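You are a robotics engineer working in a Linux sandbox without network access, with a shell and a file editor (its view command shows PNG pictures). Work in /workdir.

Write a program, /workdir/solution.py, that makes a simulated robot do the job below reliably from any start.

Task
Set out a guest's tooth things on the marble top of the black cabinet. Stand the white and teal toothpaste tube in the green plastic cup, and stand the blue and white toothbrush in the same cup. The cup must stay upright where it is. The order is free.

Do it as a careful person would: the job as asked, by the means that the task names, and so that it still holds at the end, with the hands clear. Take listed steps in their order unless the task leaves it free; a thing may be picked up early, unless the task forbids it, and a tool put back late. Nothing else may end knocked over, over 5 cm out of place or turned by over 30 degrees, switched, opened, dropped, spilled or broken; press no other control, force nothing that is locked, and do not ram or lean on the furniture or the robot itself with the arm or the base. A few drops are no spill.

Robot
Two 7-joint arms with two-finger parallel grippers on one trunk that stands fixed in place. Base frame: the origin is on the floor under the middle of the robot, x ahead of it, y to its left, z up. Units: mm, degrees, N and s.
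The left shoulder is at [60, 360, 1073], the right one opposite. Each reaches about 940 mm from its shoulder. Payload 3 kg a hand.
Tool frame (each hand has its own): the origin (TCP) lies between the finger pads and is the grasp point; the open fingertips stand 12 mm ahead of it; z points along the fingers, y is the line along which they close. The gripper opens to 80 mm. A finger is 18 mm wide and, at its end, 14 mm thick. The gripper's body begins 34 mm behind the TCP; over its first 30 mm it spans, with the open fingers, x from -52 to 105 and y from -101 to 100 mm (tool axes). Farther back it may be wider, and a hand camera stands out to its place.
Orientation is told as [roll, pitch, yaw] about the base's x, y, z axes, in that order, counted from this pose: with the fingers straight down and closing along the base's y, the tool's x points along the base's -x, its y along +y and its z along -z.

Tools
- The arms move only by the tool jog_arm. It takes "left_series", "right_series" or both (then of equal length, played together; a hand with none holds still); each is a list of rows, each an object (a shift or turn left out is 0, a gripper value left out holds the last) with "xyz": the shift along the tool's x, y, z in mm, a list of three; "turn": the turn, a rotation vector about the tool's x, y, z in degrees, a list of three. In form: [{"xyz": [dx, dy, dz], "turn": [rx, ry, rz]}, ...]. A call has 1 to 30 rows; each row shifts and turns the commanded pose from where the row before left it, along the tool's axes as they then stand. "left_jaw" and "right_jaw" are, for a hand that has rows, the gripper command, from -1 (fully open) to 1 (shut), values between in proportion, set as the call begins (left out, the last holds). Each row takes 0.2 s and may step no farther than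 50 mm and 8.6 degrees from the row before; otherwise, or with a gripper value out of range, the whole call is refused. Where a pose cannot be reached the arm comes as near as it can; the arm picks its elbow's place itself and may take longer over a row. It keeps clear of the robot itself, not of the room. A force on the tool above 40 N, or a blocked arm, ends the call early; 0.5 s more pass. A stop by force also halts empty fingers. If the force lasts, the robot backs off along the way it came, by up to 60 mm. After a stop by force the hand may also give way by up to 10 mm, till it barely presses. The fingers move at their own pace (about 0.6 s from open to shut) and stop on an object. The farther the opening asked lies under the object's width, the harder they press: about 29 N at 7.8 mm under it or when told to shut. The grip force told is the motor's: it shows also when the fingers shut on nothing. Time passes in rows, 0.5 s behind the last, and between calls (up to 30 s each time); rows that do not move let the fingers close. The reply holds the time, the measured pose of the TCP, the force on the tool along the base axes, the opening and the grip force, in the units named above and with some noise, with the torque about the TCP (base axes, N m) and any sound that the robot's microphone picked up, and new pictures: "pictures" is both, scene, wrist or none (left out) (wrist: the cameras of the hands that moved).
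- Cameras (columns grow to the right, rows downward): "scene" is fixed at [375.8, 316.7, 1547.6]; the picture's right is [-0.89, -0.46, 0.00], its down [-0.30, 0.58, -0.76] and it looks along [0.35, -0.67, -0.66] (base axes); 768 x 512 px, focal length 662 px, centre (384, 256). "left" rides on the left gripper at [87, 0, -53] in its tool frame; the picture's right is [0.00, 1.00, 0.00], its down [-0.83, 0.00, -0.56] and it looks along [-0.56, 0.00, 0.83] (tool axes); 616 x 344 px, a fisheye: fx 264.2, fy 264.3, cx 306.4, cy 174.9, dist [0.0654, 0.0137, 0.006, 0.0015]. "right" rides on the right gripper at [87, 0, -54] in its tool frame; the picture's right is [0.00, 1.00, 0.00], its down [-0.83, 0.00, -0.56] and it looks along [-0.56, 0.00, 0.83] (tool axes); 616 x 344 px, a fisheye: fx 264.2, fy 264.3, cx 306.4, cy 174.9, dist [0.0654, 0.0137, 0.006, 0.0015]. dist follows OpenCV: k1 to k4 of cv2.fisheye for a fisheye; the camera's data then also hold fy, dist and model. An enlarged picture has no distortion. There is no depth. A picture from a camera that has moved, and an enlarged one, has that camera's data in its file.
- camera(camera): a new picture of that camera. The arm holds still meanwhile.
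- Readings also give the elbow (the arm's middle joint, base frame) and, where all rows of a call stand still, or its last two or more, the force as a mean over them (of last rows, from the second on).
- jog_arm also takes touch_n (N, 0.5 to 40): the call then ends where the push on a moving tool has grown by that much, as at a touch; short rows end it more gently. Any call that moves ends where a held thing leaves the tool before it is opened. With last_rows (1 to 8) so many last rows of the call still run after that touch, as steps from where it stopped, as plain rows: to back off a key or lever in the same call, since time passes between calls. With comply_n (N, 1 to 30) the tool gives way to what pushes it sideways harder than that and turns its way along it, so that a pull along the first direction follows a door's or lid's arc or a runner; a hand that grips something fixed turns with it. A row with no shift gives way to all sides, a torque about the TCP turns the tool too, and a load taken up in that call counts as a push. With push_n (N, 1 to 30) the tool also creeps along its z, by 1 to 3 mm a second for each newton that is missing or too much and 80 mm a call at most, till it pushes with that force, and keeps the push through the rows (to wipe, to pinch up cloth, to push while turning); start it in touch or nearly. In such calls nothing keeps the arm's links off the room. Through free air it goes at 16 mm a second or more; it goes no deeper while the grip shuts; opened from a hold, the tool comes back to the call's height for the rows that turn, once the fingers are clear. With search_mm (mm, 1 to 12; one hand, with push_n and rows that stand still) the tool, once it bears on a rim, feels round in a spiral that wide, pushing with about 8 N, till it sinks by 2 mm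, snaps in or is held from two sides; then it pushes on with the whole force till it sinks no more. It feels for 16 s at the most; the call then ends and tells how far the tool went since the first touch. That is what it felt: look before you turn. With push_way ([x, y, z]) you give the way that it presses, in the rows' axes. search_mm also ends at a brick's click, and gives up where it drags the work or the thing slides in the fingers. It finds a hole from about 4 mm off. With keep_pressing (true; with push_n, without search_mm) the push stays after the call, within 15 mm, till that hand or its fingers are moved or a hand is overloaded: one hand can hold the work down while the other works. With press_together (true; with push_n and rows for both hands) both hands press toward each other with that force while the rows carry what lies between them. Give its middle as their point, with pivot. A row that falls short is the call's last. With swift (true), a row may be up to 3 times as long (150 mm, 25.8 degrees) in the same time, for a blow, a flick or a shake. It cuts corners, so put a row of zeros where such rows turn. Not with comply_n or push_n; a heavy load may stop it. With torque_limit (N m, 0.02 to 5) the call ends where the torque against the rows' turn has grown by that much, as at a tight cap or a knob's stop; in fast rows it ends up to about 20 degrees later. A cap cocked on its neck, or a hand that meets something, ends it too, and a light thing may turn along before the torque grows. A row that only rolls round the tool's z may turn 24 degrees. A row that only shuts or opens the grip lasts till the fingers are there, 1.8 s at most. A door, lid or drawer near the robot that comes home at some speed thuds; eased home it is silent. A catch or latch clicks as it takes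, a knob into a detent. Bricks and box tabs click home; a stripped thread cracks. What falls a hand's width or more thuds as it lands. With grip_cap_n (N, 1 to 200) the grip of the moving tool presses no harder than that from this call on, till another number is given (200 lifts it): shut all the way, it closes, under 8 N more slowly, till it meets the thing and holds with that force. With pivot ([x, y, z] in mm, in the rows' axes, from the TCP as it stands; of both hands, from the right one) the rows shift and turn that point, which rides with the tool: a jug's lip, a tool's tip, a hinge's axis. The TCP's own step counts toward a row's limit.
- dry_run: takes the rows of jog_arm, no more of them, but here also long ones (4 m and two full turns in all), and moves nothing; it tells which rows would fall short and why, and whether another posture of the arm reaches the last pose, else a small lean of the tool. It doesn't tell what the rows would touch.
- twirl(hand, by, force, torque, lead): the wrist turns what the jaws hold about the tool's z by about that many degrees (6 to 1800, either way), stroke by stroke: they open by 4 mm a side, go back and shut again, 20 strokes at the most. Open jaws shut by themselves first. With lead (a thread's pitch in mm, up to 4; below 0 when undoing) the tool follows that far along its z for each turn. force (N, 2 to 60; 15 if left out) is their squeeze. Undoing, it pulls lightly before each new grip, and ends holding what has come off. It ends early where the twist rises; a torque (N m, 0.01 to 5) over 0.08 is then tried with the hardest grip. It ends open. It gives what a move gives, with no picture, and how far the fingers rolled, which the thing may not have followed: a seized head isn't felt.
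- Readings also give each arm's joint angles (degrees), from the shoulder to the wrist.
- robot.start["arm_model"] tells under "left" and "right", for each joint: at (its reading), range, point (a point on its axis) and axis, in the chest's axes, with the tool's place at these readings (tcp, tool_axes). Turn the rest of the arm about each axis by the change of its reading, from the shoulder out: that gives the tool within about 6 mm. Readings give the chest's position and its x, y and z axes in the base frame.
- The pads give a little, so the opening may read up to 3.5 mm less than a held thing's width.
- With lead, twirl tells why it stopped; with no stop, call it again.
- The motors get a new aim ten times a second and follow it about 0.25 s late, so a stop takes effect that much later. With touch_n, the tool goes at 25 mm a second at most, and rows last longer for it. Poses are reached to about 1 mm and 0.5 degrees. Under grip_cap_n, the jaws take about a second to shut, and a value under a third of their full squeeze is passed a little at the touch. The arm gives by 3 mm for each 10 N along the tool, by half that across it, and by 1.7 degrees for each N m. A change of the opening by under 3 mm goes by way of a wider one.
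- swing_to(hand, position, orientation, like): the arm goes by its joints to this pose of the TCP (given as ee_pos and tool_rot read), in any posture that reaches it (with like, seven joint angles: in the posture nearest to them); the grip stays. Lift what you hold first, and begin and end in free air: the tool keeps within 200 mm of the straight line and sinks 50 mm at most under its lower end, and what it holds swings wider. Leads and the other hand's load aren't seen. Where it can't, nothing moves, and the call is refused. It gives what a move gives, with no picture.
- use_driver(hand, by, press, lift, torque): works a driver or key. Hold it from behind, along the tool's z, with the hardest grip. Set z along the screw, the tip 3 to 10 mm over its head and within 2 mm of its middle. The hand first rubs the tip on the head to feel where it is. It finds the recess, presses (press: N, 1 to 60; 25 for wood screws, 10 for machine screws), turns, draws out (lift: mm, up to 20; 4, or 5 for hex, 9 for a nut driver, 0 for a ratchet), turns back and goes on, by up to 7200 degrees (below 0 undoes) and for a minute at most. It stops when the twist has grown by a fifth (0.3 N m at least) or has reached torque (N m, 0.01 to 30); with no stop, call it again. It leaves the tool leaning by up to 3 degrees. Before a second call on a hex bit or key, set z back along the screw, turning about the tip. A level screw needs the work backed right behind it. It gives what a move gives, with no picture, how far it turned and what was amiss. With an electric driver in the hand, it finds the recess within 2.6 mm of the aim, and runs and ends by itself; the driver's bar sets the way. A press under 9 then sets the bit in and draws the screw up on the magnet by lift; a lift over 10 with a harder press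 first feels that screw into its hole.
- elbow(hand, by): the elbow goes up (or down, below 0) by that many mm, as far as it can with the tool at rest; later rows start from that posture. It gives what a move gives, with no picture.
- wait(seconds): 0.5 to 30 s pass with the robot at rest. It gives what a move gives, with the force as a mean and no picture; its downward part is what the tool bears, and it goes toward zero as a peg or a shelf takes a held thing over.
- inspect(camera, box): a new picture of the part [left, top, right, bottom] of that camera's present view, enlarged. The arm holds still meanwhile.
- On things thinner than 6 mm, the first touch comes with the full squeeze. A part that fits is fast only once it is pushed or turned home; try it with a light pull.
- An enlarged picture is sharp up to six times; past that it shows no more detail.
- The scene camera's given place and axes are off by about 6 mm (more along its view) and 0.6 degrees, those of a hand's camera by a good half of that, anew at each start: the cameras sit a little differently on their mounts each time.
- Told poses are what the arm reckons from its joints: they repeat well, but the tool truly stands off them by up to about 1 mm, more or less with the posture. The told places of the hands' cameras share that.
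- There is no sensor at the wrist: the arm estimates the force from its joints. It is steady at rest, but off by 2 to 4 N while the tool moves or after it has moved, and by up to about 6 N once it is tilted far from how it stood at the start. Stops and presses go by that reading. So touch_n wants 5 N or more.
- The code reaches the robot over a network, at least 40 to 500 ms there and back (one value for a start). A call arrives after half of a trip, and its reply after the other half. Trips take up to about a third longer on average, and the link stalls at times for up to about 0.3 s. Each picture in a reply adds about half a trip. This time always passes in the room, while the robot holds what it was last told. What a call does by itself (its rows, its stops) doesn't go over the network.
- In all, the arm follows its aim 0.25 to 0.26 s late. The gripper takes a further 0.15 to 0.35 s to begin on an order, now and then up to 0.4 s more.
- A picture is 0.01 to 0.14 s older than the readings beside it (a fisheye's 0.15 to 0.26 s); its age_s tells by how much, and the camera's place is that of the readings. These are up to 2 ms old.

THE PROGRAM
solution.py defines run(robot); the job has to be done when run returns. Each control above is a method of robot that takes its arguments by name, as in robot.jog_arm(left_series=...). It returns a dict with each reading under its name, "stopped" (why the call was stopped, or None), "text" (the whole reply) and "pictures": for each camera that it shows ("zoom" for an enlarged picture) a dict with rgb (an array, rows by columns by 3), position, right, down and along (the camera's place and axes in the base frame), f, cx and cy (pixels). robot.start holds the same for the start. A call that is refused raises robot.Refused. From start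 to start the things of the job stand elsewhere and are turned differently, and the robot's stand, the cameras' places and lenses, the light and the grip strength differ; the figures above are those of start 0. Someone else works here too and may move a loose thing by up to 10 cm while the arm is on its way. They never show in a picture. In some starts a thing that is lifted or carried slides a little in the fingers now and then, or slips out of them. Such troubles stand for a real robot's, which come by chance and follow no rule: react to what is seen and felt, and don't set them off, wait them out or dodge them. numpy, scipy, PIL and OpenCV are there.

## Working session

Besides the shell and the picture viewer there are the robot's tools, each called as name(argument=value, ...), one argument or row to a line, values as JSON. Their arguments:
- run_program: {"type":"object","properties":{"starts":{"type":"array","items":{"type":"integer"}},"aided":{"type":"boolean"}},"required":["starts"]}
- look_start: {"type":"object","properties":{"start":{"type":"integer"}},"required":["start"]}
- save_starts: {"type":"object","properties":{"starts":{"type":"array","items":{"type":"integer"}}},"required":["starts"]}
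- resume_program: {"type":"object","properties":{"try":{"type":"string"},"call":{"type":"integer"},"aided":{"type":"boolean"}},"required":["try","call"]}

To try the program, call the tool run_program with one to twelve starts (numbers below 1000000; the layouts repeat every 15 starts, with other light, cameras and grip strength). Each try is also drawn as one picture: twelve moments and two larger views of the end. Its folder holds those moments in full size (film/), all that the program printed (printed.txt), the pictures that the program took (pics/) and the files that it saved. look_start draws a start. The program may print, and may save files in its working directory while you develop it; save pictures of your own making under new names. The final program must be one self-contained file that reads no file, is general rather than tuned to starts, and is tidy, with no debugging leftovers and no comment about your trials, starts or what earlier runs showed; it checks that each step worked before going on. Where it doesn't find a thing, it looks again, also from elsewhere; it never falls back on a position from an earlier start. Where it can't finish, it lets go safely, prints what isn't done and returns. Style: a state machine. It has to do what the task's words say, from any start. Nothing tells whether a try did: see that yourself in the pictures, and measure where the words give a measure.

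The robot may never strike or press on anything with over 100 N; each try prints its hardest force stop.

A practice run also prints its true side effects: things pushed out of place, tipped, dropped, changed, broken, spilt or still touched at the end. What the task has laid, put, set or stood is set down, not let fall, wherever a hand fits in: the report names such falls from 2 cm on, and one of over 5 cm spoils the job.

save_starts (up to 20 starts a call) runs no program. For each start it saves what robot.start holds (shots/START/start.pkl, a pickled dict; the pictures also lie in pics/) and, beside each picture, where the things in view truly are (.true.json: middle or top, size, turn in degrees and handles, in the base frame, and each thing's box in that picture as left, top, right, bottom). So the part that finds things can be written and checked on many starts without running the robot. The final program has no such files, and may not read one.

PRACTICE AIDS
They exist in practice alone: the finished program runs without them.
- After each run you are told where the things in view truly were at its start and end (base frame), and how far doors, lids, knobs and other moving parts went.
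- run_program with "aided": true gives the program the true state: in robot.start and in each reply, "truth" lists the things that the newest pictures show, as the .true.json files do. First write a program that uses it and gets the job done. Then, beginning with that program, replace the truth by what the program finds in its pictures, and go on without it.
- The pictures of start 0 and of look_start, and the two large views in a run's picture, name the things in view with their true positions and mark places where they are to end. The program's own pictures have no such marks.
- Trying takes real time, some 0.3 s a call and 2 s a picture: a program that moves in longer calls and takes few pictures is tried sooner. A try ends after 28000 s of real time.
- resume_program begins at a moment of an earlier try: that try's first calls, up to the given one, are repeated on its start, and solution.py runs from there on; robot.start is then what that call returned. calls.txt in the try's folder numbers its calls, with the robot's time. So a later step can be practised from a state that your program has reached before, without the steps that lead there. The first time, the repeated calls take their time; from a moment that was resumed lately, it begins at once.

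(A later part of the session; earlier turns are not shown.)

```bash
cd /workdir && cat src/p4_rig.py
```

```text
# ------------------------------------------------------------------------------------------------------------- robot

class Setback(Exception):
    """A step did not go as planned."""


class Rig:
    """The robot's readings and moves."""
    ROWS_A_CALL, ROW_TURN, EMPTY_BELOW = 30, 7 * DEG, 1.2

    def __init__(self, robot):
        self.robot, self.readings = robot, dict(robot.start)
        self.arms = {hand: Arm(robot.start, hand) for hand in HANDS}
        self.yaws = dict.fromkeys(HANDS, 0.0)
        self.shut = self.loaded = None          # the hand that was told to grip, and the one that still holds

    def tool(self, hand):
        axes = Rotation.from_euler("xyz", self.readings[f"{hand}_tool_rot"], degrees=True).as_matrix()
        return frame(axes @ FINGERS_DOWN, self.readings[f"{hand}_ee_pos"])

    def way(self, hand, pose=None):
        """The waypoint of a hand's present pose, or of one nearby."""
        return waypoint(self.tool(hand) if pose is None else pose, self.yaws[hand])

    def joints(self, hand):
        return np.radians(self.readings[f"{hand}_joint angles"])

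    def opening(self, hand):
        return self.readings[f"{hand}_opening"]

    def balls(self, hand):
        return self.arms[hand].balls(self.joints(hand), self.opening(hand))

    def jog(self, hand, rows, **options):
        """One call. Tells why it was stopped, if it was."""
        reply = self.robot.jog_arm(**{f"{hand}_series": rows}, **options)
        self.readings.update(reply)
        if self.loaded == hand and (self.opening(hand) < self.EMPTY_BELOW or "left the tool" in (reply["stopped"] or "")):
            self.loaded = None
            raise Setback("the fingers are empty")
        return reply["stopped"]

    def open(self, hand, opening):
        if self.shut == hand:
            self.shut = self.loaded = None
        if abs(self.opening(hand) - opening) > 2:
            self.jog(hand, [{}], **{f"{hand}_jaw": float(1 - 2 * opening / FULL_OPENING)})

    def grip(self, hand):
        self.shut = self.loaded = hand
        self.jog(hand, [{}], **{f"{hand}_jaw": 1.0})

    def follow(self, hand, ways, stride=45.0, **options):
        """Move a hand through waypoints in rows of up to this length. Tells why it was stopped, if it was."""
        path = [self.way(hand)]
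        for goal in ways:
            span = goal - path[-1]
            rows = max(np.linalg.norm(span[:3]) / stride, (np.linalg.norm(span[3:5]) + abs(span[5])) / self.ROW_TURN)
            path += list(np.linspace(path[-1], goal, int(np.ceil(rows)) + 1)[1:])
        for first in range(0, len(path) - 1, self.ROWS_A_CALL):
            part = np.array(path[first:first + self.ROWS_A_CALL + 1])
            rows = [{"xyz": step[:3, 3].tolist(), "turn": np.degrees(turn_vector(step[:3, :3])).tolist()}
                    for step in np.linalg.inv(pose_at(part[:-1])) @ pose_at(part[1:])]
            self.yaws[hand] = (part[:, 5].min() + part[:, 5].max()) / 2
            stopped = self.jog(hand, rows, **options)
            self.yaws[hand] = self.way(hand)[5]
            if stopped:
                return stopped
        return None

    def move(self, hand, ways, stride=45.0):
        """Follow waypoints through free air, and make sure that the hand arrives."""
        stopped = self.follow(hand, ways, stride)
        miss = self.way(hand) - ways[-1]
        if stopped or np.linalg.norm(miss[:3]) > 15 or np.linalg.norm(miss[3:]) > 5 * DEG:
            raise Setback(f"the {hand} hand did not arrive ({stopped or 'it fell short'})")

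    def shift(self, hand, by, stride=20.0, **options):
        return self.follow(hand, [self.way(hand, shifted(self.tool(hand), by))], stride, **options)

    def withdraw(self, hand, place):
        """Take a hand up and back to a place, fingers down, and its arm to a posture like the one it began with."""
        goal = np.r_[place, 0, 0, 0]
        risen = 0.75 * self.way(hand) + 0.25 * goal
        risen[2] = goal[2]
        self.open(hand, FULL_OPENING)
        self.follow(hand, [risen, goal])
        with suppress(self.robot.Refused):
            self.readings.update(self.robot.swing_to(hand=hand, position=goal[:3].tolist(), orientation=[0, 0, 0],
                                                     like=np.degrees(self.arms[hand].at).tolist()))
            self.yaws[hand] = 0.0

    def feel_down(self, hand, depth, beyond):
        """Go down by a depth and creep on beyond it. Gives how far short of the depth it touched, or None."""
        bottom, creep = self.tool(hand)[2, 3] - depth, 7.0 if beyond else 0.0
        touched = (self.shift(hand, -max(depth - creep, 0) * UP, stride=5.0, touch_n=7)
                   or beyond and self.shift(hand, -(creep + beyond) * UP, stride=1.0, touch_n=5))
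        return self.tool(hand)[2, 3] - bottom if touched else None


class Eyes:
    """The cameras. They keep the room's poses up to date."""
    CUP_LOST, CUP_NOISE, CUP_WITHIN = 100.0, 1.5, 640.0

    def __init__(self, rig, room):
        self.rig, self.room = rig, room
        self.lenses = {name: Camera.of(picture) for name, picture in rig.robot.start["pictures"].items()}
        self.mounts = {hand: np.linalg.inv(rig.tool(hand)) @ self.lenses[hand].pose for hand in HANDS}
        self.doubt = np.diag([self.CUP_LOST] * 2 + [AIM_ERROR] * 6) ** 2

    def camera(self, name):
        lens = self.lenses[name]
        return replace(lens, pose=self.rig.tool(name) @ self.mounts[name]) if name in HANDS else lens

    def screens(self, camera):
        centres, radii = (np.concatenate(part) for part in zip(*map(self.rig.balls, HANDS)))
        outside = np.linalg.norm(centres - camera.place, axis=1) > radii + 15
        return centres[outside], radii[outside]

    def wide_view(self, name):
        camera = self.camera(name)
        return View(self.rig.robot.camera(camera=name)["pictures"][name]["rgb"], camera, self.screens(camera))

    def close_up(self, name, points, margin):
        """An enlarged view of some points and a margin round them."""
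        camera = self.camera(name)
        pixels, spare = camera.project(points), margin * camera.scale(points.mean(axis=0))
        low = np.clip(pixels.min(axis=0) - spare, 0, camera.size - 60)
        high = np.clip(pixels.max(axis=0) + spare, low + 60, camera.size)
        picture = self.rig.robot.inspect(camera=name, box=np.r_[low, high].astype(int).tolist())["pictures"]["zoom"]
        return View(picture["rgb"], replace(Camera.of(picture), pose=camera.pose), self.screens(camera))

    def close_ups(self, thing, pose, margin, least_share=0.2, within=np.inf):
        """Enlarged views of a thing by those hands whose cameras are near enough and can see enough of it."""
        return {hand: self.close_up(hand, thing.outline(pose), margin)
                for hand, camera in zip(HANDS, map(self.camera, HANDS))
                if np.linalg.norm(thing.middle(pose) - camera.place) < within
                and share_seen(thing, pose, camera, self.screens(camera), self.room) > least_share}

    def calibrate(self, hand):
        error = mount_error(self.wide_view(hand), self.rig.tool(hand), self.rig.opening(hand))
        self.mounts[hand] = self.mounts[hand] @ frame(np.eye(3), error)

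    def find(self, things):
        """Look for things in all that the cameras see from where they are. The pose with the most support wins."""
        wide_views = {name: self.wide_view(name) for name in self.lenses}
        for thing in things:
            sightings = [identify(thing, [self.close_up(name, spot[None], 1.1 * thing.length)], self.room)
                         for name, view in wide_views.items() for spot in likely_spots(thing, view, self.room)]
            sightings = [sighting for sighting in sightings if sighting[0] is not None]
            if sightings:
                poses, qualities = map(np.array, zip(*sightings))
                agreement = np.exp(-cdist(thing.middle(poses), thing.middle(poses)) / 20)
                self.room.poses[thing] = poses[np.argmax(agreement @ qualities ** 3)]

    def find_again(self, thing):
        """Look closely at where a thing was. Tells whether it is there or close by; if not, its pose is forgotten."""
        views = self.close_ups(thing, self.room.poses.pop(thing), 80)
        return self.room.note(thing, identify(thing, list(views.values()), self.room)[0])

    def follow_up(self, thing):
        """Fit a resting thing afresh. Gives how far it is from where it was; zero where no camera can see it."""
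        before = self.room.poses[thing]
        views = list(self.close_ups(thing, before, 25).values())
        if not views:
            return 0.0
        pose, quality = fit(thing, before, views, self.room, 4 * LEVEL, 3 * DEG * UP)
        if quality < LIKELY:
            return np.inf
        self.room.poses[thing] = pose
        return np.linalg.norm(thing.middle(pose) - thing.middle(before))

    def in_hand(self, thing, hand, hold):
        """Fit a thing that may have slid or turned between the pads. Gives its pose in the tool's frame, or None."""
        tool = self.rig.tool(hand)
        views = list(self.close_ups(thing, tool @ hold, 45).values())
        starts = tool @ frame(turn(np.outer(np.radians([0, -15, 15, -30, 30]), [0, 1, 0])), np.zeros(3)) @ hold
        start = max(starts, key=lambda pose: judge(thing, pose, views, self.room, 6)(pose))
        axes = tool[:3, :3].T
        pose, quality = fit(thing, start, views, self.room, axes * [[4], [1], [4]], axes * [[1], [6], [1]] * DEG,
                            pivot=tool[:3, 3], blurs=(7, 3, 0.7))
        self.room.poses[thing] = pose if quality > LIKELY else tool @ hold
        return np.linalg.inv(tool) @ pose if quality > LIKELY else None

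    def track_cup(self):
        """Measure the cup with each hand camera that has a good view of it. Tells whether one of them found it."""
        sightings = [(hand, view.camera, identify(CUP, [view], self.room)[0])
                     for hand, view in self.close_ups(CUP, self.room.poses[CUP], 100, 0.7, self.CUP_WITHIN).items()]
        sightings = [sighting for sighting in sightings if sighting[2] is not None]
        if sightings:
            self.weigh(sightings)
        return bool(sightings)

    def doubt_cup(self, by):
        self.doubt[:2, :2] += by ** 2 * np.eye(2)

    def weigh(self, sightings):
        """A Kalman step for the cup's place and for the small errors in the aim of the two hand cameras."""
        cup, effects, misses = self.room.poses[CUP], [], []
        for hand, camera, seen in sightings:
            ray = CUP.middle(seen) - camera.place
            swing = np.cross(ray, camera.pose[:3, :3].T)
            slip = (swing - np.outer(swing[:, 2], ray / ray[2]))[:, :2].T
            effects.append(np.hstack([np.eye(2)] + [slip * (hand == each) for each in HANDS]))
            misses.append((seen - cup)[:2, 3])
        effect, miss = np.vstack(effects), np.concatenate(misses)

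        def spread():
            return effect @ self.doubt @ effect.T + self.CUP_NOISE ** 2 * np.eye(len(miss))

        if miss @ np.linalg.solve(spread(), miss) > 20:
            self.doubt_cup(self.CUP_LOST)
        gain = self.doubt @ effect.T @ np.linalg.inv(spread())
        self.doubt -= gain @ effect @ self.doubt
        shift, *aims = np.split(gain @ miss, [2, 5])
        for hand, aim in zip(HANDS, aims):
            self.mounts[hand] = self.mounts[hand] @ frame(turn(aim), np.zeros(3))
        for thing in [CUP] + [thing for thing in THINGS if self.room.in_cup(thing)]:
            self.room.poses[thing] = shifted(self.room.poses[thing], shift @ LEVEL)

    def look_into_cup(self):
        """Note which of the things that are not known to be elsewhere stand in the cup."""
        room, cup = self.room, self.room.poses[CUP]
        candidates = [thing for thing in THINGS if thing not in room.poses or room.in_cup(thing)]
        floor = shifted(cup, CUP_FLOOR * UP)
        views = [self.close_up(hand, BRUSH.outline(floor), 50) for hand in HANDS if candidates]
        for thing in candidates:
            pose = room.poses.pop(thing, floor)
            if thing is TUBE:
                pose = tube_in_cup(pose, views, room)
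            elif not any(blue_in_cup(view, cup) for view in views):
                pose = None
            room.note(thing, pose)
```

```bash
cd /workdir && cat src/p5_job.py dev/debug.py; cat dev/sum.sh
```

```text
# --------------------------------------------------------------------------------------------------------------- job

class State(Enum):
    SURVEY = auto()
    SEARCH = auto()
    CHECK = auto()
    LOCATE = auto()
    PLAN = auto()
    APPROACH = auto()
    GRIP = auto()
    CARRY = auto()
    AIM = auto()
    LOWER = auto()
    SET_ASIDE = auto()
    RELEASE = auto()
    RECOVER = auto()
    REGROUP = auto()
    END = auto()


class Job:
    """The state machine. Each state is a method of its name that does one step, checks it and gives the next state."""
    MOST_STEPS, MOST_TRIES, MOST_SWEEPS, MOST_AIMS = 400, 15, 3, 7
    CARRY_STRIDE = 25.0
    RESTS = ((420, 330), (370, 380), (450, 420))    # where a hand may wait: so far ahead and so far out to its side

    def __init__(self, robot):
        self.rig, self.room = Rig(robot), Room()
        self.eyes = Eyes(self.rig, self.room)
        self.thing = self.hand = self.route = self.places = self.slot = None
        self.tries, self.sweeps, self.aims, self.looks = Counter(), Counter(), 0, 0
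        self.last_seen = None

    def run(self):
        state = State.SURVEY
        for _ in range(self.MOST_STEPS):
            try:
                state = getattr(self, state.name.lower())()
            except (Setback, self.rig.robot.Refused) as trouble:
                print(f"{state.name}: {trouble}")
                state = State.END if state is State.SURVEY else State.RECOVER
            if state is State.END:
                break
        self.end()

    def survey(self):
        """Raise both hands in front of the counter, calibrate their cameras, and find its edge and the side wall."""
        room = self.room
        for number in range(len(self.RESTS)):
            for hand in HANDS:
                self.rest(hand, number)
                if number == 0:
                    self.eyes.calibrate(hand)
            view = self.eyes.wide_view("left")
            room.edge = room.edge or find_edge(view, room.top) or find_edge(self.eyes.wide_view("right"), room.top)
            room.wall = room.wall or find_wall(view)
            if room.edge and room.wall:
                return State.SEARCH
        raise Setback("the counter's edge or the wall beside it is not to be seen")

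    def search(self):
        """Look for what is missing: from here, where it was last seen, and then all along the counter."""
        room = self.room
        wanted = [thing for thing in (CUP,) + THINGS if thing not in room.poses and self.worth_trying(thing)]
        spots = [np.array([room.edge + 170, y, room.top]) for y in (0, 300, -300, room.wall - 160, -560)]
        for spot in [None] + [self.last_seen] * (self.last_seen is not None) + spots:
            if spot is not None:
                self.face(spot)
            self.eyes.find([thing for thing in wanted if thing not in room.poses])
            if all(thing in room.poses for thing in wanted):
                break
        self.sweeps.update(thing for thing in wanted if thing not in room.poses)
        if CUP in room.poses:
            return State.CHECK
        return State.SEARCH if self.worth_trying(CUP) else State.END

    def check(self):
        """Measure the cup, see what stands in it, and choose the thing to fetch next."""
        room = self.room
        self.face(room.poses[CUP][:3, 3] + 80 * UP)
        if not self.eyes.track_cup():
            print("CHECK: the cup does not stand where it was seen")
            self.tries[CUP] += 1
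            room.poses.clear()
            return State.SEARCH
        self.eyes.look_into_cup()
        self.thing = next((thing for thing in THINGS if not room.in_cup(thing) and self.worth_trying(thing)), None)
        if self.thing is None:
            return State.END
        return State.LOCATE if self.thing in room.poses else State.SEARCH

    def locate(self):
        """Measure the thing's pose from close by, with both cameras."""
        if not self.worth_trying(self.thing):
            return State.CHECK
        self.tries[self.thing] += 1
        self.last_seen = self.thing.middle(self.room.poses[self.thing])
        self.face(self.last_seen)
        return State.PLAN if self.eyes.find_again(self.thing) else State.SEARCH

    def plan(self):
        """Choose hand, grip and route, and post the other hand. A thing that cannot go straight in is first moved."""
        for levels, self.places in ((UPPER_LEVELS, places_in_cup), (ANY_LEVEL, places_in_the_open)):
            options = []
            for hand in HANDS:
                picks = plan_pick(self.routes(hand, NO_BALLS), self.thing, levels[self.thing]).cheapest(24)
                route = plan_place(picks, self.thing, self.places).best()
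                post = None if route is None else self.watching_post(hand, route)
                if post is not None:
                    options.append((route.cost + post.cost, hand, route, post))
            if options:
                _, hand, self.route, post = min(options)
                self.rig.move(OTHER[hand], post.ways[1:])
                self.eyes.track_cup()
                self.hand = hand
                return State.APPROACH
        print(f"PLAN: no free way to the {self.thing.name}")
        return State.REGROUP

    def approach(self):
        """Bring the open fingers over the thing, and correct their place by a fresh look."""
        rig, hand, route = self.rig, self.hand, self.route
        rig.open(hand, opening_for(route.width, APPROACH_PLAY))
        rig.move(hand, route.ways[1:HOVERING + 1])
        if self.eyes.follow_up(self.thing) > 12:
            raise Setback(f"the {self.thing.name} is no longer where it was")
        rig.move(hand, [rig.way(hand, shifted(self.room.poses[self.thing] @ np.linalg.inv(route.hold), HOVER * UP))])
        return State.GRIP

    def grip(self):
        """Go down round the thing (to the counter, if it lies there), see that it is between the fingers, and shut."""
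        rig, hand, name = self.rig, self.hand, self.thing.name
        to_counter = self.route.ways[GRIPPING, 2] < self.room.top + FINGER_TIP + 4
        short = rig.feel_down(hand, HOVER, beyond=8.0 * to_counter)
        if self.eyes.follow_up(self.thing) > 9:
            raise Setback(f"the {name} is not between the fingers")
        if short is not None and short > 4:
            self.room.blocked.append(rig.tool(hand)[:3, 3])
            raise Setback(f"the fingers met something on the way down to the {name}")
        rig.grip(hand)
        if abs(rig.opening(hand) - self.route.width) > 8:
            rig.open(hand, opening_for(rig.opening(hand), RELEASE_PLAY))
            raise Setback(f"what was gripped is not as wide as the {name}")
        return State.CARRY

    def carry(self):
        """Lift the thing and bring it beside the cup, upright."""
        to_cup = self.places is places_in_cup
        self.rig.move(self.hand, self.route.ways[GRIPPING + 1:(BESIDE if to_cup else LIFTED) + 1], self.CARRY_STRIDE)
        self.slot, self.aims = None, 0
        return State.AIM if to_cup else State.SET_ASIDE

    def aim(self):
        """See how the thing sits in the fingers and where the cup is, and correct until it is upright over its slot."""
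        room, thing = self.room, self.thing
        self.aims += 1
        hold = self.eyes.in_hand(thing, self.hand, self.route.hold)
        if hold is None or self.aims > self.MOST_AIMS or not self.eyes.track_cup():
            print(f"AIM: the {thing.name} cannot be lined up with the cup")
            return State.SET_ASIDE
        self.route = replace(self.route, hold=hold)
        if self.slot is not None:
            miss = (room.poses[thing] - room.poses[CUP])[:3, 3] - self.slot
            if np.linalg.norm(miss[:2]) < 1.5 + 0.4 * self.aims and room.poses[thing][2, 2] > np.cos(3 * DEG):
                return State.LOWER
        if not self.bring_over(places_in_cup):
            print(f"AIM: the {thing.name} does not go into the cup as it is held")
            return State.SET_ASIDE
        self.slot = (self.route.goal - room.poses[CUP])[:3, 3]
        return State.AIM

    def lower(self):
        """Lower the thing until the cup's floor bears it."""
        rig, hand = self.rig, self.hand
        over = rig.way(hand)
        short = rig.feel_down(hand, self.room.poses[self.thing][2, 3] - self.route.goal[2, 3], beyond=15.0)
        if short is not None and short < 18:
            return State.RELEASE
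        print(f"LOWER: the {self.thing.name} did not come to rest on the cup's floor")
        rig.move(hand, [over], stride=10.0)
        self.slot = None
        return State.AIM

    def set_aside(self):
        """Set the held thing down on a free part of the counter."""
        self.room.poses[self.thing] = self.held_pose()
        self.bring_over(places_in_the_open)
        self.set_down()
        return State.RELEASE

    def release(self):
        """Open the fingers a little and draw them off the thing."""
        self.room.poses[self.thing] = self.held_pose()
        self.eyes.doubt_cup(3.0)
        self.let_go()
        return State.CHECK

    def recover(self):
        """After a setback: take the working hand up into free air, and look again."""
        rig, room, hand = self.rig, self.room, self.hand
        if hand is None:
            return State.SEARCH
        if rig.loaded:
            self.tries[self.thing] += 1
            rig.shift(hand, max(room.top + CUP.length + OVER_RIM - self.thing.outline(self.held_pose())[:, 2].min(), 1.0) * UP)
            return State.SET_ASIDE if self.worth_trying(self.thing) else State.END
        lost = rig.shut == hand
        if lost:
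            self.last_seen = np.r_[self.thing.middle(self.held_pose())[:2], room.top]
            del room.poses[self.thing]
        self.let_go()
        return State.CHECK if lost else State.LOCATE

    def regroup(self):
        """Bring both arms back to easy postures, for a fresh try from there."""
        for hand in HANDS:
            self.rest(hand, self.tries[self.thing])
        return State.LOCATE

    def end(self):
        """Leave nothing in the hands, and say what is not done."""
        if self.rig.loaded:
            with suppress(Setback):
                self.set_down()
        if self.hand:
            self.let_go()
        undone = [thing.name for thing in THINGS if CUP not in self.room.poses or not self.room.in_cup(thing)]
        print(f"Not done: the cup does not show the {' or the '.join(undone)}." if undone else
              "Done: the toothpaste tube and the toothbrush stand in the cup.")

    # Steps that several states share.

    def worth_trying(self, thing):
        return self.tries[thing] < self.MOST_TRIES and self.sweeps[thing] < self.MOST_SWEEPS

    def held_pose(self):
        return self.rig.tool(self.hand) @ self.route.hold

    def routes(self, hand, keep_off):
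        """The root of all routes of a hand: where it is now."""
        rig = self.rig
        hold = self.route.hold if rig.loaded == hand else np.eye(4)
        return Routes(rig.arms[hand], self.room, keep_off, rig.joints(hand)[None, None], rig.way(hand)[None, None],
                      np.array([rig.opening(hand)]), hold[None], np.eye(4)[None], np.zeros(1))

    def rest(self, hand, number=0):
        ahead, out = self.RESTS[number % len(self.RESTS)]
        self.rig.withdraw(hand, [ahead, out * OUTWARD[hand], self.room.top + ABOVE_ALL + 80])

    def face(self, spot):
        """Turn both cameras on a spot, from the left and from the right, and a little differently each time."""
        swing, elevation = np.radians(((0, 50), (15, 44), (-15, 56))[self.looks % 3])
        self.looks += 1

        def route_of(hand):
            wanted = heading(np.arctan2(spot[1], spot[0]) * 0.7 - OUTWARD[hand] * 45 * DEG + swing)
            return plan_view(self.routes(hand, self.rig.balls(OTHER[hand])), self.eyes.mounts[hand], spot, elevation,
                             lambda camera: 14 * (1 - unit((spot - camera[:3, 3]) * [1, 1, 0]) @ wanted)).best()

        between = np.mean([self.rig.tool(hand)[1, 3] for hand in HANDS])
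        for hand in HANDS if spot[1] > between else HANDS[::-1]:
            self.rig.open(hand, FULL_OPENING)
            route = route_of(hand)
            if route is None:
                self.rest(hand)
                route = route_of(hand)
            if route is not None:
                self.rig.move(hand, route.ways[1:])

    def watching_post(self, hand, route):
        """A route of the other hand to where it is out of the way and sees the grip, the held thing and the cup."""
        room, thing, watcher = self.room, self.thing, OTHER[hand]
        spot, closing = room.poses[CUP][:3, 3] + 130 * UP, route.pose(OVER)[:3, 1]
        sights = ((thing, GRIPPING), (thing, BESIDE), (thing, OVER), (CUP, BESIDE), (CUP, OVER))
        weights = np.array([3, 6, 10, 15, 15])
        least_shares = np.array([0, 0.3, 0.45, 0.72, 0.72]) * (self.places is places_in_cup)
        scenes = []
        for what, at in sights:
            centres, radii = route.arm.balls(route.joints[at], route.width)
            scenes.append((what, room.poses[CUP] if what is CUP else route.pose(at) @ route.hold, (centres, 1.2 * radii)))

        def rate(pose):
            camera = replace(self.eyes.lenses[watcher], pose=pose)
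            shares = np.array([share_seen(what, at, camera, screens, room) for what, at, screens in scenes])
            askew = 1 - (unit((spot - camera.place) * [1, 1, 0]) @ closing) ** 2
            return weights @ (1 - shares) + 6 * askew if np.all(shares >= least_shares) else np.inf

        swept = route.arm.balls(np.linspace(route.joints[:-1], route.joints[1:], 5), route.width)
        return plan_view(self.routes(watcher, self.rig.balls(hand)), self.eyes.mounts[watcher], spot, 32 * DEG,
                         rate).ending_clear_of(swept).best()

    def bring_over(self, places):
        """Carry the held thing over the best of some places. Tells whether there is a way to any."""
        route = plan_place(self.routes(self.hand, self.rig.balls(OTHER[self.hand])), self.thing, places).best()
        if route is not None:
            self.route = route
            self.rig.move(self.hand, route.ways[1:OVER + 1], self.CARRY_STRIDE)
        return route is not None

    def set_down(self):
        self.rig.feel_down(self.hand, self.thing.outline(self.held_pose())[:, 2].min() - self.room.top, beyond=20.0)

    def let_go(self):
        """Open the working hand, draw it back and raise it over the things."""
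        rig, hand, self.hand = self.rig, self.hand, None
        if rig.shut == hand:
            rig.open(hand, opening_for(rig.opening(hand), RELEASE_PLAY))
        if rig.tool(hand)[2, 3] < self.room.top + ABOVE_ALL:
            rig.shift(hand, way_out(rig.tool(hand)), stride=12.0)
            rig.shift(hand, max(self.room.top + ABOVE_ALL - rig.tool(hand)[2, 3], 0) * UP)


def run(robot):
    Job(robot).run()


# ======================================================================================= DEBUG (never in the final file)
import pickle as _pk, time as _time, traceback as _tb
_N = {CUP: 'plastic cup', TUBE: 'toothpaste tube', BRUSH: 'toothbrush'}
class _Spy:
    def __init__(s, robot):
        s.r = robot; s.start = robot.start; s.Refused = robot.Refused; s.log = []; s.truth = {}; s.clock = 0; s.note('start', {}, robot.start)
    def note(s, name, k, rep):
        s.log.append((name, k, {**rep, 'pictures': {n: {a: b for a, b in p.items() if a != 'rgb'} for n, p in (rep.get('pictures') or {}).items()}}))
        T = rep.get('truth') or []
        for t in (T['things'] if isinstance(T, dict) else T): s.truth[t['name']] = t
        s.clock = rep.get('clock', s.clock)
        if name == 'jog_arm':
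            h = 'left' if 'left_series' in k else 'right'
            snd = [l for l in rep['text'].split('\n') if 'sound' in l or 'heard' in l or 'thud' in l]
            if rep['stopped'] or snd or h + '_jaw' in k and k[h + '_jaw'] > -1:
                print(f"    #{len(s.log)-1} {h} {rep[h+'_ee_pos']} o {rep[h+'_opening']} g {rep[h+'_grasp_force']} F {rep[h+'_wrist_force']} {(rep['stopped'] or '')[:90]} {snd or ''}")
    def __getattr__(s, name):
        def call(**k):
            rep = getattr(s.r, name)(**k); s.note(name, k, rep); return rep
        return call
_S = None
def _show(thing, pose):
    if pose is None: return f'{thing.name} None' + (f" | true {_S.truth[_N[thing]]['centre']} yaw {_S.truth[_N[thing]]['yaw']} tilt {_S.truth[_N[thing]]['tilt']}" if _N[thing] in _S.truth else '')
    m = thing.middle(pose); z = pose[:3, 2]; a = pose[:3, 0] if abs(z[2]) > .9 or thing is TUBE else z
    out = f"{thing.name} {m.round(1)} yaw {np.degrees(np.arctan2(a[1], a[0])):.0f} slope {np.degrees(np.arcsin(np.clip(z[2],-1,1))):.1f}"
    t = _S.truth.get(_N[thing])
    return out + (f" | err {(m - t['centre']).round(1)} tyaw {t['yaw']} ttilt {t['tilt']}" if t else '')
_fit, _identify, _depth = fit, identify, [0, []]
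def fit(thing, pose, views, *a, **k):
    p, q = _fit(thing, pose, views, *a, **k)
    per = [round(float(judge(thing, p, [v], a[0], .7)(p)), 2) for v in views]
    if _depth[0]: _depth[1].append(f"{q:.2f}" + (f"/{head_shows(p, views):.2f}" if thing is BRUSH and q > .5 else '') + (f"@{np.degrees(np.arcsin(np.clip(p[2,2],-1,1))):.0f}" if thing is not CUP else ''))
    else: print(f"    #{len(_S.log)-1} fit q {q:.2f} {per} n {[Match(thing, p, v, a[0].others(thing), .7).count for v in views]} moved {np.linalg.norm(thing.middle(p) - thing.middle(pose)):.1f}", _show(thing, p))
    return p, q
def identify(thing, views, room):
    _depth[:] = 1, []
    p, q = _identify(thing, views, room); _depth[0] = 0
    print(f"    #{len(_S.log)-1} identify {len(views)}v [{' '.join(_depth[1])}]", _show(thing, p)); return p, q
def _wrap(name):
    f = getattr(Job, name)
    def g(self):
        print(f"{name.upper()}  #{len(_S.log)-1} t={_S.clock} cpu={_time.process_time():.0f}")
        r = f(self)
        if name == 'survey': print('    edge', self.room.edge, 'wall', self.room.wall, {h: m[:3, 3].round(1) for h, m in self.eyes.mounts.items()})
        if name in ('check', 'aim') and CUP in self.room.poses: print('    KF', _show(CUP, self.room.poses[CUP]), 'in cup:', [t.name for t in THINGS if self.room.in_cup(t)])
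        if name == 'plan' and r is State.APPROACH:
            R = self.route; w = self.eyes.camera(OTHER[self.hand]).place
            print('   ', self.hand, self.places.__name__, f'cost {R.cost:.1f} width {R.width:.1f} level {np.linalg.inv(R.hold)[2,3]:.0f}', 'grip', np.degrees(R.ways[GRIPPING, 3:]).round(), 'place', np.degrees(R.ways[OVER, 3:]).round(), 'watch', (w - self.room.poses[CUP][:3, 3]).round())
        if name in ('lower', 'release', 'recover', 'carry') and _S.truth: print('    true', *[(t['centre'], t['yaw'], t['tilt']) for n in _N.values() for t in [_S.truth.get(n)] if t])
        return r
    setattr(Job, name, g)
for _s in State: _wrap(_s.name.lower())
def run(robot):
    global _S
    _S = _Spy(robot)
    try: (globals().get('_main') or (lambda r: Job(r).run()))(_S)
    except Exception: _tb.print_exc(file=__import__('sys').stdout)
    finally:
        if type(robot).__name__ != 'Fake': _pk.dump(_S.log, open('log.pkl', 'wb'))
        print(' ' * 3000)
#!/bin/bash
for d in /workdir/runs/$1*; do echo == $(basename $d); grep -E "^[A-Z_]+:|^Done|^Not|Trace|Error|places_|thud|left the tool" $d/printed.txt | sed 's/; the commanded.*\[/ [/; s/; the comm.*//; s/places_//; s/ F \[[^]]*\]//' | cut -c1-150; done
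```

```bash
cd /workdir && cp solution.py dev/sol_012.py
```

```text
(no output)
```

run_program(
  starts=[210,208,2,211,212,213,214,215],
  aided=true,
)

```text
start 210: the program ran to its end; ended at 129 s after 101 calls; force stops 0; side effects: none; picture: runs/012_start210/film.png
truly, at the start (base frame, mm): toothpaste tube middle [788.0, -465.0, 942.0], turned 84.0 degrees; beaker top [706.0, -224.0, 864.0], turned -86.0 degrees; toothbrush middle [716.0, -82.0, 868.0], turned -140.0 degrees; plastic cup middle [706.0, -224.0, 910.0], turned -86.0 degrees
truly, at the end (base frame, mm): toothpaste tube middle [706.0, -230.0, 946.0], turned -179.0 degrees; beaker top [706.0, -224.0, 864.0], turned -86.0 degrees; toothbrush middle [730.0, -213.0, 952.0], turned -21.0 degrees; plastic cup middle [706.0, -224.0, 910.0], turned -86.0 degrees; sponge middle [870.0, -270.0, 876.0]
truly, parts that move: soap dispenser pump slides from 0 (shut) to 13 (open) mm: -0 at the start, -0 to -0 on the way, -0 at the end; top right drawer slides from 0 (shut) to 420 (open) mm: 0 at the start, 0 to 0 on the way, 0 at the end; right cupboard door turns from 0 (shut) to 105 (open) degrees: 0 at the start, 0 to 0 on the way, 0 at the end; bathroom spray trigger turns from 0 (shut) to 20 (open) degrees: -0 at the start, -0 to -0 on the way, -0 at the end

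start 208: the program ran to its end; ended at 201 s after 122 calls; force stops 0; side effects: none; picture: runs/012_start208/film.png
truly, at the start (base frame, mm): toothpaste tube middle [711.0, -350.0, 942.0], turned 64.0 degrees; beaker top [561.0, -194.0, 864.0], turned -169.0 degrees; toothbrush middle [730.0, -55.0, 868.0], turned -174.0 degrees; plastic cup middle [561.0, -194.0, 910.0], turned -169.0 degrees; squeegee middle [920.0, 150.0, 872.0], turned -90.0 degrees
truly, at the end (base frame, mm): toothpaste tube middle [563.0, -201.0, 946.0], turned 0.0 degrees; beaker top [561.0, -194.0, 864.0], turned -169.0 degrees; toothbrush middle [586.0, -185.0, 952.0], turned -25.0 degrees; plastic cup middle [561.0, -194.0, 910.0], turned -169.0 degrees
truly, parts that move: soap dispenser pump slides from 0 (shut) to 13 (open) mm: -0 at the start, -0 to -0 on the way, -0 at the end; top right drawer slides from 0 (shut) to 420 (open) mm: 0 at the start, 0 to 0 on the way, 0 at the end; left cupboard door turns from 0 (shut) to 105 (open) degrees: 0 at the start, 0 to 0 on the way, 0 at the end

start 2: the program ran to its end; ended at 136 s after 101 calls; force stops 0; side effects: none; picture: runs/012_start2/film.png
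truly, at the start (base frame, mm): toothpaste tube middle [652.0, -104.0, 942.0], turned -56.0 degrees; beaker top [833.0, -47.0, 864.0], turned 18.0 degrees; toothbrush middle [656.0, 461.0, 868.0], turned 78.0 degrees; plastic cup middle [833.0, -47.0, 910.0], turned 18.0 degrees; sponge middle [920.0, -220.0, 876.0]
truly, at the end (base frame, mm): toothpaste tube middle [831.0, -53.0, 946.0], turned -14.0 degrees; beaker top [833.0, -47.0, 864.0], turned 18.0 degrees; toothbrush middle [836.0, -27.0, 959.0], turned -47.0 degrees; plastic cup middle [833.0, -47.0, 910.0], turned 18.0 degrees; sponge middle [920.0, -220.0, 876.0]; bud vase middle [1080.0, -200.0, 935.0], turned -90.0 degrees; bathroom spray trigger middle [1187.0, -56.0, 1085.0], turned to -0.0 degrees (shut 0.0, open 20.0); soap dispenser pump middle [1100.0, -420.0, 1018.0], slid to -0.0 (shut 0.0, open 13.0)
truly, parts that move: soap dispenser pump slides from 0 (shut) to 13 (open) mm: -0 at the start, -0 to -0 on the way, -0 at the end; bathroom spray trigger turns from 0 (shut) to 20 (open) degrees: -0 at the start, -0 to -0 on the way, -0 at the end; glass spray trigger turns from 0 (shut) to 20 (open) degrees: -0 at the start, -0 to -0 on the way, -0 at the end; top left drawer slides from 0 (shut) to 420 (open) mm: -0 at the start, -0 to -0 on the way, -0 at the end; middle left drawer slides from 0 (shut) to 420 (open) mm: 0 at the start, 0 to 0 on the way, 0 at the end

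start 211: the program ran to its end; ended at 129 s after 107 calls; force stops 0; side effects: none; picture: runs/012_start211/film.png
truly, at the start (base frame, mm): toothpaste tube middle [685.0, -358.0, 942.0], turned -134.0 degrees; beaker top [586.0, -26.0, 864.0], turned 152.0 degrees; toothbrush middle [687.0, 388.0, 868.0], turned 99.0 degrees; plastic cup middle [586.0, -26.0, 910.0], turned 152.0 degrees; sponge middle [870.0, -170.0, 876.0]; squeegee middle [920.0, 250.0, 872.0], turned -90.0 degrees; soap dispenser pump middle [1050.0, -370.0, 1018.0], slid to -0.0 (shut 0.0, open 13.0)
truly, at the end (base frame, mm): toothpaste tube middle [588.0, -31.0, 946.0], turned -180.0 degrees; beaker top [586.0, -26.0, 864.0], turned 152.0 degrees; toothbrush middle [587.0, -13.0, 959.0], turned -94.0 degrees; plastic cup middle [586.0, -26.0, 910.0], turned 152.0 degrees; sponge middle [870.0, -170.0, 876.0]
truly, parts that move: soap dispenser pump slides from 0 (shut) to 13 (open) mm: -0 at the start, -0 to -0 on the way, -0 at the end; top right drawer slides from 0 (shut) to 420 (open) mm: 0 at the start, 0 to 0 on the way, 0 at the end; top left drawer slides from 0 (shut) to 420 (open) mm: -0 at the start, -0 to -0 on the way, -0 at the end; middle left drawer slides from 0 (shut) to 420 (open) mm: 0 at the start, 0 to 0 on the way, 0 at the end

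start 212: the program ran to its end; ended at 787 s after 562 calls; force stops 0; side effects: none; picture: runs/012_start212/film.png
truly, at the start (base frame, mm): toothpaste tube middle [652.0, -104.0, 942.0], turned -56.0 degrees; beaker top [833.0, -47.0, 864.0], turned 18.0 degrees; toothbrush middle [656.0, 461.0, 868.0], turned 78.0 degrees; plastic cup middle [833.0, -47.0, 910.0], turned 18.0 degrees; sponge middle [920.0, -220.0, 876.0]
truly, at the end (base frame, mm): toothpaste tube middle [832.0, -52.0, 946.0], turned -15.0 degrees; toothbrush middle [726.0, 251.0, 868.0], turned -72.0 degrees; plastic cup middle [833.0, -47.0, 910.0], turned 18.0 degrees; sponge middle [920.0, -220.0, 876.0]; bud vase middle [1080.0, -200.0, 935.0], turned -90.0 degrees; squeegee middle [970.0, 200.0, 872.0], turned -90.0 degrees
truly, parts that move: soap dispenser pump slides from 0 (shut) to 13 (open) mm: -0 at the start, -0 to -0 on the way, -0 at the end; bathroom spray trigger turns from 0 (shut) to 20 (open) degrees: -0 at the start, -0 to -0 on the way, -0 at the end; glass spray trigger turns from 0 (shut) to 20 (open) degrees: -0 at the start, -0 to -0 on the way, -0 at the end; top left drawer slides from 0 (shut) to 420 (open) mm: -0 at the start, -0 to -0 on the way, -0 at the end; middle left drawer slides from 0 (shut) to 420 (open) mm: 0 at the start, 0 to 0 on the way, 0 at the end; left cupboard door turns from 0 (shut) to 105 (open) degrees: 0 at the start, 0 to 0 on the way, 0 at the end

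start 213: the program ran to its end; ended at 198 s after 121 calls; force stops 0; side effects: none; picture: runs/012_start213/film.png
truly, at the start (base frame, mm): toothpaste tube middle [634.0, -92.0, 942.0], turned -14.0 degrees; beaker top [575.0, 130.0, 864.0], turned -150.0 degrees; toothbrush middle [711.0, 567.0, 868.0], turned -107.0 degrees; plastic cup middle [575.0, 130.0, 910.0], turned -150.0 degrees
truly, at the end (base frame, mm): toothpaste tube middle [574.0, 123.0, 946.0], turned 0.0 degrees; beaker top [575.0, 130.0, 864.0], turned -150.0 degrees; toothbrush middle [573.0, 141.0, 959.0], turned -81.0 degrees; plastic cup middle [575.0, 130.0, 910.0], turned -150.0 degrees
truly, parts that move: top left drawer slides from 0 (shut) to 420 (open) mm: -0 at the start, -0 to -0 on the way, -0 at the end; middle left drawer slides from 0 (shut) to 420 (open) mm: 0 at the start, 0 to 0 on the way, 0 at the end

start 214: the program ran to its end; ended at 132 s after 99 calls; force stops 0; side effects: none; picture: runs/012_start214/film.png
truly, at the start (base frame, mm): toothpaste tube middle [756.0, -291.0, 942.0], turned 14.0 degrees; beaker top [698.0, 183.0, 864.0], turned -153.0 degrees; toothbrush middle [756.0, 504.0, 868.0], turned -101.0 degrees; plastic cup middle [698.0, 183.0, 910.0], turned -153.0 degrees; sponge middle [920.0, -220.0, 876.0]
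truly, at the end (base frame, mm): toothpaste tube middle [702.0, 177.0, 946.0], turned 30.0 degrees; beaker top [698.0, 183.0, 864.0], turned -153.0 degrees; toothbrush middle [691.0, 193.0, 959.0], turned -68.0 degrees; plastic cup middle [698.0, 183.0, 910.0], turned -153.0 degrees
truly, parts that move: soap dispenser pump slides from 0 (shut) to 13 (open) mm: -0 at the start, -0 to -0 on the way, -0 at the end; top right drawer slides from 0 (shut) to 420 (open) mm: 0 at the start, 0 to 0 on the way, 0 at the end; top left drawer slides from 0 (shut) to 420 (open) mm: -0 at the start, -0 to -0 on the way, -0 at the end; middle left drawer slides from 0 (shut) to 420 (open) mm: 0 at the start, 0 to 0 on the way, 0 at the end

start 215: the program ran to its end; ended at 189 s after 115 calls; force stops 0; side effects: none; picture: runs/012_start215/film.png
truly, at the start (base frame, mm): toothpaste tube middle [654.0, -454.0, 942.0], turned -114.0 degrees; beaker top [807.0, -55.0, 864.0], turned 14.0 degrees; toothbrush middle [684.0, 116.0, 868.0], turned 135.0 degrees; plastic cup middle [807.0, -55.0, 910.0], turned 14.0 degrees
truly, at the end (base frame, mm): toothpaste tube middle [808.0, -61.0, 946.0], turned 180.0 degrees; beaker top [807.0, -55.0, 864.0], turned 14.0 degrees; toothbrush middle [808.0, -42.0, 959.0], turned -88.0 degrees; plastic cup middle [807.0, -55.0, 910.0], turned 14.0 degrees; sponge middle [870.0, -220.0, 876.0]; bud vase middle [1030.0, -200.0, 935.0], turned -90.0 degrees; bathroom spray trigger middle [1137.0, -56.0, 1085.0], turned to -0.0 degrees (shut 0.0, open 20.0); glass spray trigger middle [1129.0, 90.0, 1085.0], turned to -0.0 degrees (shut 0.0, open 20.0); squeegee middle [920.0, 200.0, 872.0], turned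 -90.0 degrees; bathroom spray middle [1150.0, -90.0, 995.0], turned -70.0 degrees
truly, parts that move: soap dispenser pump slides from 0 (shut) to 13 (open) mm: -0 at the start, -0 to -0 on the way, -0 at the end; top right drawer slides from 0 (shut) to 420 (open) mm: 0 at the start, 0 to 0 on the way, 0 at the end; glass spray trigger turns from 0 (shut) to 20 (open) degrees: -0 at the start, -0 to -0 on the way, -0 at the end; bathroom spray trigger turns from 0 (shut) to 20 (open) degrees: -0 at the start, -0 to -0 on the way, -0 at the end; top left drawer slides from 0 (shut) to 420 (open) mm: -0 at the start, -0 to -0 on the way, -0 at the end; left cupboard door turns from 0 (shut) to 105 (open) degrees: 0 at the start, 0 to 0 on the way, 0 at the end
```

```bash
cd /workdir && dev/sum.sh 012
```

```text
== 012_start2
    left in_cup cost 6.9 width 8.4 level 147 grip [-33. -23. -54.] place [-10. -39. -15.] watch [ -88. -321.  265.]
    left in_cup cost 8.2 width 8.0 level 140 grip [ 0. -0. 78.] place [-87. -23. -75.] watch [-295.  -80.  319.]
Done: the toothpaste tube and the toothbrush stand in the cup.
== 012_start208
    right in_cup cost 2.5 width 10.5 level 140 grip [ 0.  0. 64.] place [ 0. -0.  0.] watch [ 88. 319. 263.]
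    left in_cup cost 7.8 width 8.0 level 140 grip [   0.   -0. -174.] place [ -87.   23. -105.] watch [-260.   -0.  380.]
GRIP: the toothbrush is not between the fingers
    left in_cup cost 7.3 width 8.0 level 140 grip [   0.   -0. -167.] place [-90.  -0. -90.] watch [-259.    0.  378.]
Done: the toothpaste tube and the toothbrush stand in the cup.
== 012_start210
    right in_cup cost 1.3 width 10.5 level 140 grip [ 0.  0. 83.] place [  0.   0. 180.] watch [ -1. 332. 265.]
    left in_cup cost 9.1 width 8.0 level 121 grip [ 0. -0. 40.] place [-90.  -0.  90.] watch [-305.    1.  321.]
Done: the toothpaste tube and the toothbrush stand in the cup.
== 012_start211
    right in_cup cost 1.9 width 10.5 level 140 grip [-0. -0. 46.] place [ 0.  0. -0.] watch [ -0. 333. 264.]
    left in_cup cost 7.5 width 8.0 level 140 grip [ 0. -0. 99.] place [-90.  -0. -90.] watch [-305.    0.  319.]
Done: the toothpaste tube and the toothbrush stand in the cup.
== 012_start212
    left in_cup cost 6.9 width 8.4 level 147 grip [-33. -23. -55.] place [-10. -39. -15.] watch [ -87. -323.  265.]
    left in_cup cost 10.5 width 8.0 level 140 grip [ 0. -0. 78.] place [-87. -23. -75.] watch [-294.  -78.  318.]
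    #79 left [822.7, 195.3, 1053.3] o 0.0 g 24.5 stopped in row 30 (left hand): the held thing left the tool
CARRY: the fingers are empty
    left in_cup cost 27.0 width 8.0 level 140 grip [ -1. -10.  -8.] place [-90.   0. -90.] watch [-305.   -0.  319.]
AIM: the toothbrush does not go into the cup as it is held
    left in_the_open cost 2.1 width 10.7 level 96 grip [  0.  -0. -73.] place [  0.  -0. -72.] watch [-501.  132.  339.]
    left in_the_open cost 2.3 width 10.7 level 96 grip [  0.  -0. -72.] place [  0.  -0. -72.] watch [-501.  134.  340.]
    left in_the_open cost 2.2 width 10.7 level 96 grip [  0.  -0. -72.] place [  0.  -0. -72.] watch [-501.  134.  340.]
    #217 left [726.8, 247.0, 880.9] o 0.0 g 17.8 stopped in row 3 (left hand): the held thing left the tool
SET_ASIDE: the fingers are empty
    left in_the_open cost 2.3 width 10.7 level 96 grip [  0.  -0. -72.] place [  0.  -0. -72.] watch [-501.  133.  341.]
    left in_the_open cost 2.2 width 10.7 level 96 grip [  0.  -0. -72.] place [  0.  -0. -72.] watch [-501.  135.  340.]
    left in_the_open cost 2.3 width 10.7 level 96 grip [  0.  -0. -72.] place [  0.  -0. -72.] watch [-500.  135.  340.]
    left in_the_open cost 2.2 width 10.7 level 96 grip [  0.  -0. -72.] place [  0.  -0. -72.] watch [-501.  136.  340.]
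CARRY: the fingers are empty
    left in_the_open cost 2.2 width 10.7 level 96 grip [  0.  -0. -71.] place [  0.  -0. -72.] watch [-501.  134.  341.]
    left in_the_open cost 2.2 width 10.7 level 96 grip [  0.  -0. -72.] place [  0.  -0. -72.] watch [-289. -167.  265.]
    left in_the_open cost 2.3 width 10.7 level 96 grip [  0.  -0. -72.] place [  0.  -0. -72.] watch [-289. -166.  263.]
    left in_the_open cost 2.3 width 10.7 level 96 grip [  0.  -0. -72.] place [  0.  -0. -72.] watch [-289. -167.  264.]
CARRY: the fingers are empty
    left in_the_open cost 2.3 width 10.7 level 96 grip [  0.  -0. -72.] place [  0.  -0. -72.] watch [-290. -168.  264.]
    left in_the_open cost 2.4 width 10.7 level 96 grip [  0.  -0. -71.] place [  0.  -0. -72.] watch [-449.  260.  339.]
Not done: the cup does not show the toothbrush.
== 012_start213
    right in_cup cost 2.5 width 10.5 level 140 grip [ -0.   0. 165.] place [  0.   0. 180.] watch [  2. 333. 262.]
    left in_cup cost 5.7 width 8.0 level 140 grip [   0.   -0. -108.] place [-90.  -0. -90.] watch [-304.   -0.  320.]
GRIP: the toothbrush is not between the fingers
    left in_cup cost 5.9 width 8.0 level 140 grip [   0.   -0. -116.] place [-90.  -0. -90.] watch [-305.    2.  319.]
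Done: the toothpaste tube and the toothbrush stand in the cup.
== 012_start214
    right in_cup cost 14.7 width 10.5 level 140 grip [  5. -19.  14.] place [ 10. -17.  30.] watch [-63. 251. 376.]
    left in_cup cost 4.3 width 8.0 level 140 grip [   0.   -0. -101.] place [-78. -45. -60.] watch [-263. -153.  321.]
Done: the toothpaste tube and the toothbrush stand in the cup.
== 012_start215
    right in_cup cost 2.8 width 10.5 level 140 grip [18. -8. 66.] place [ -0. -20.   0.] watch [  1. 332. 262.]
    left in_cup cost 6.9 width 8.0 level 128 grip [  0.  -0. -44.] place [-90.  -0.  90.] watch [-304.   -1.  322.]
APPROACH: the toothbrush is no longer where it was
    left in_cup cost 6.9 width 8.0 level 128 grip [  0.  -0. -41.] place [-90.  -0.  90.] watch [-305.   -1.  321.]
Done: the toothpaste tube and the toothbrush stand in the cup.
```

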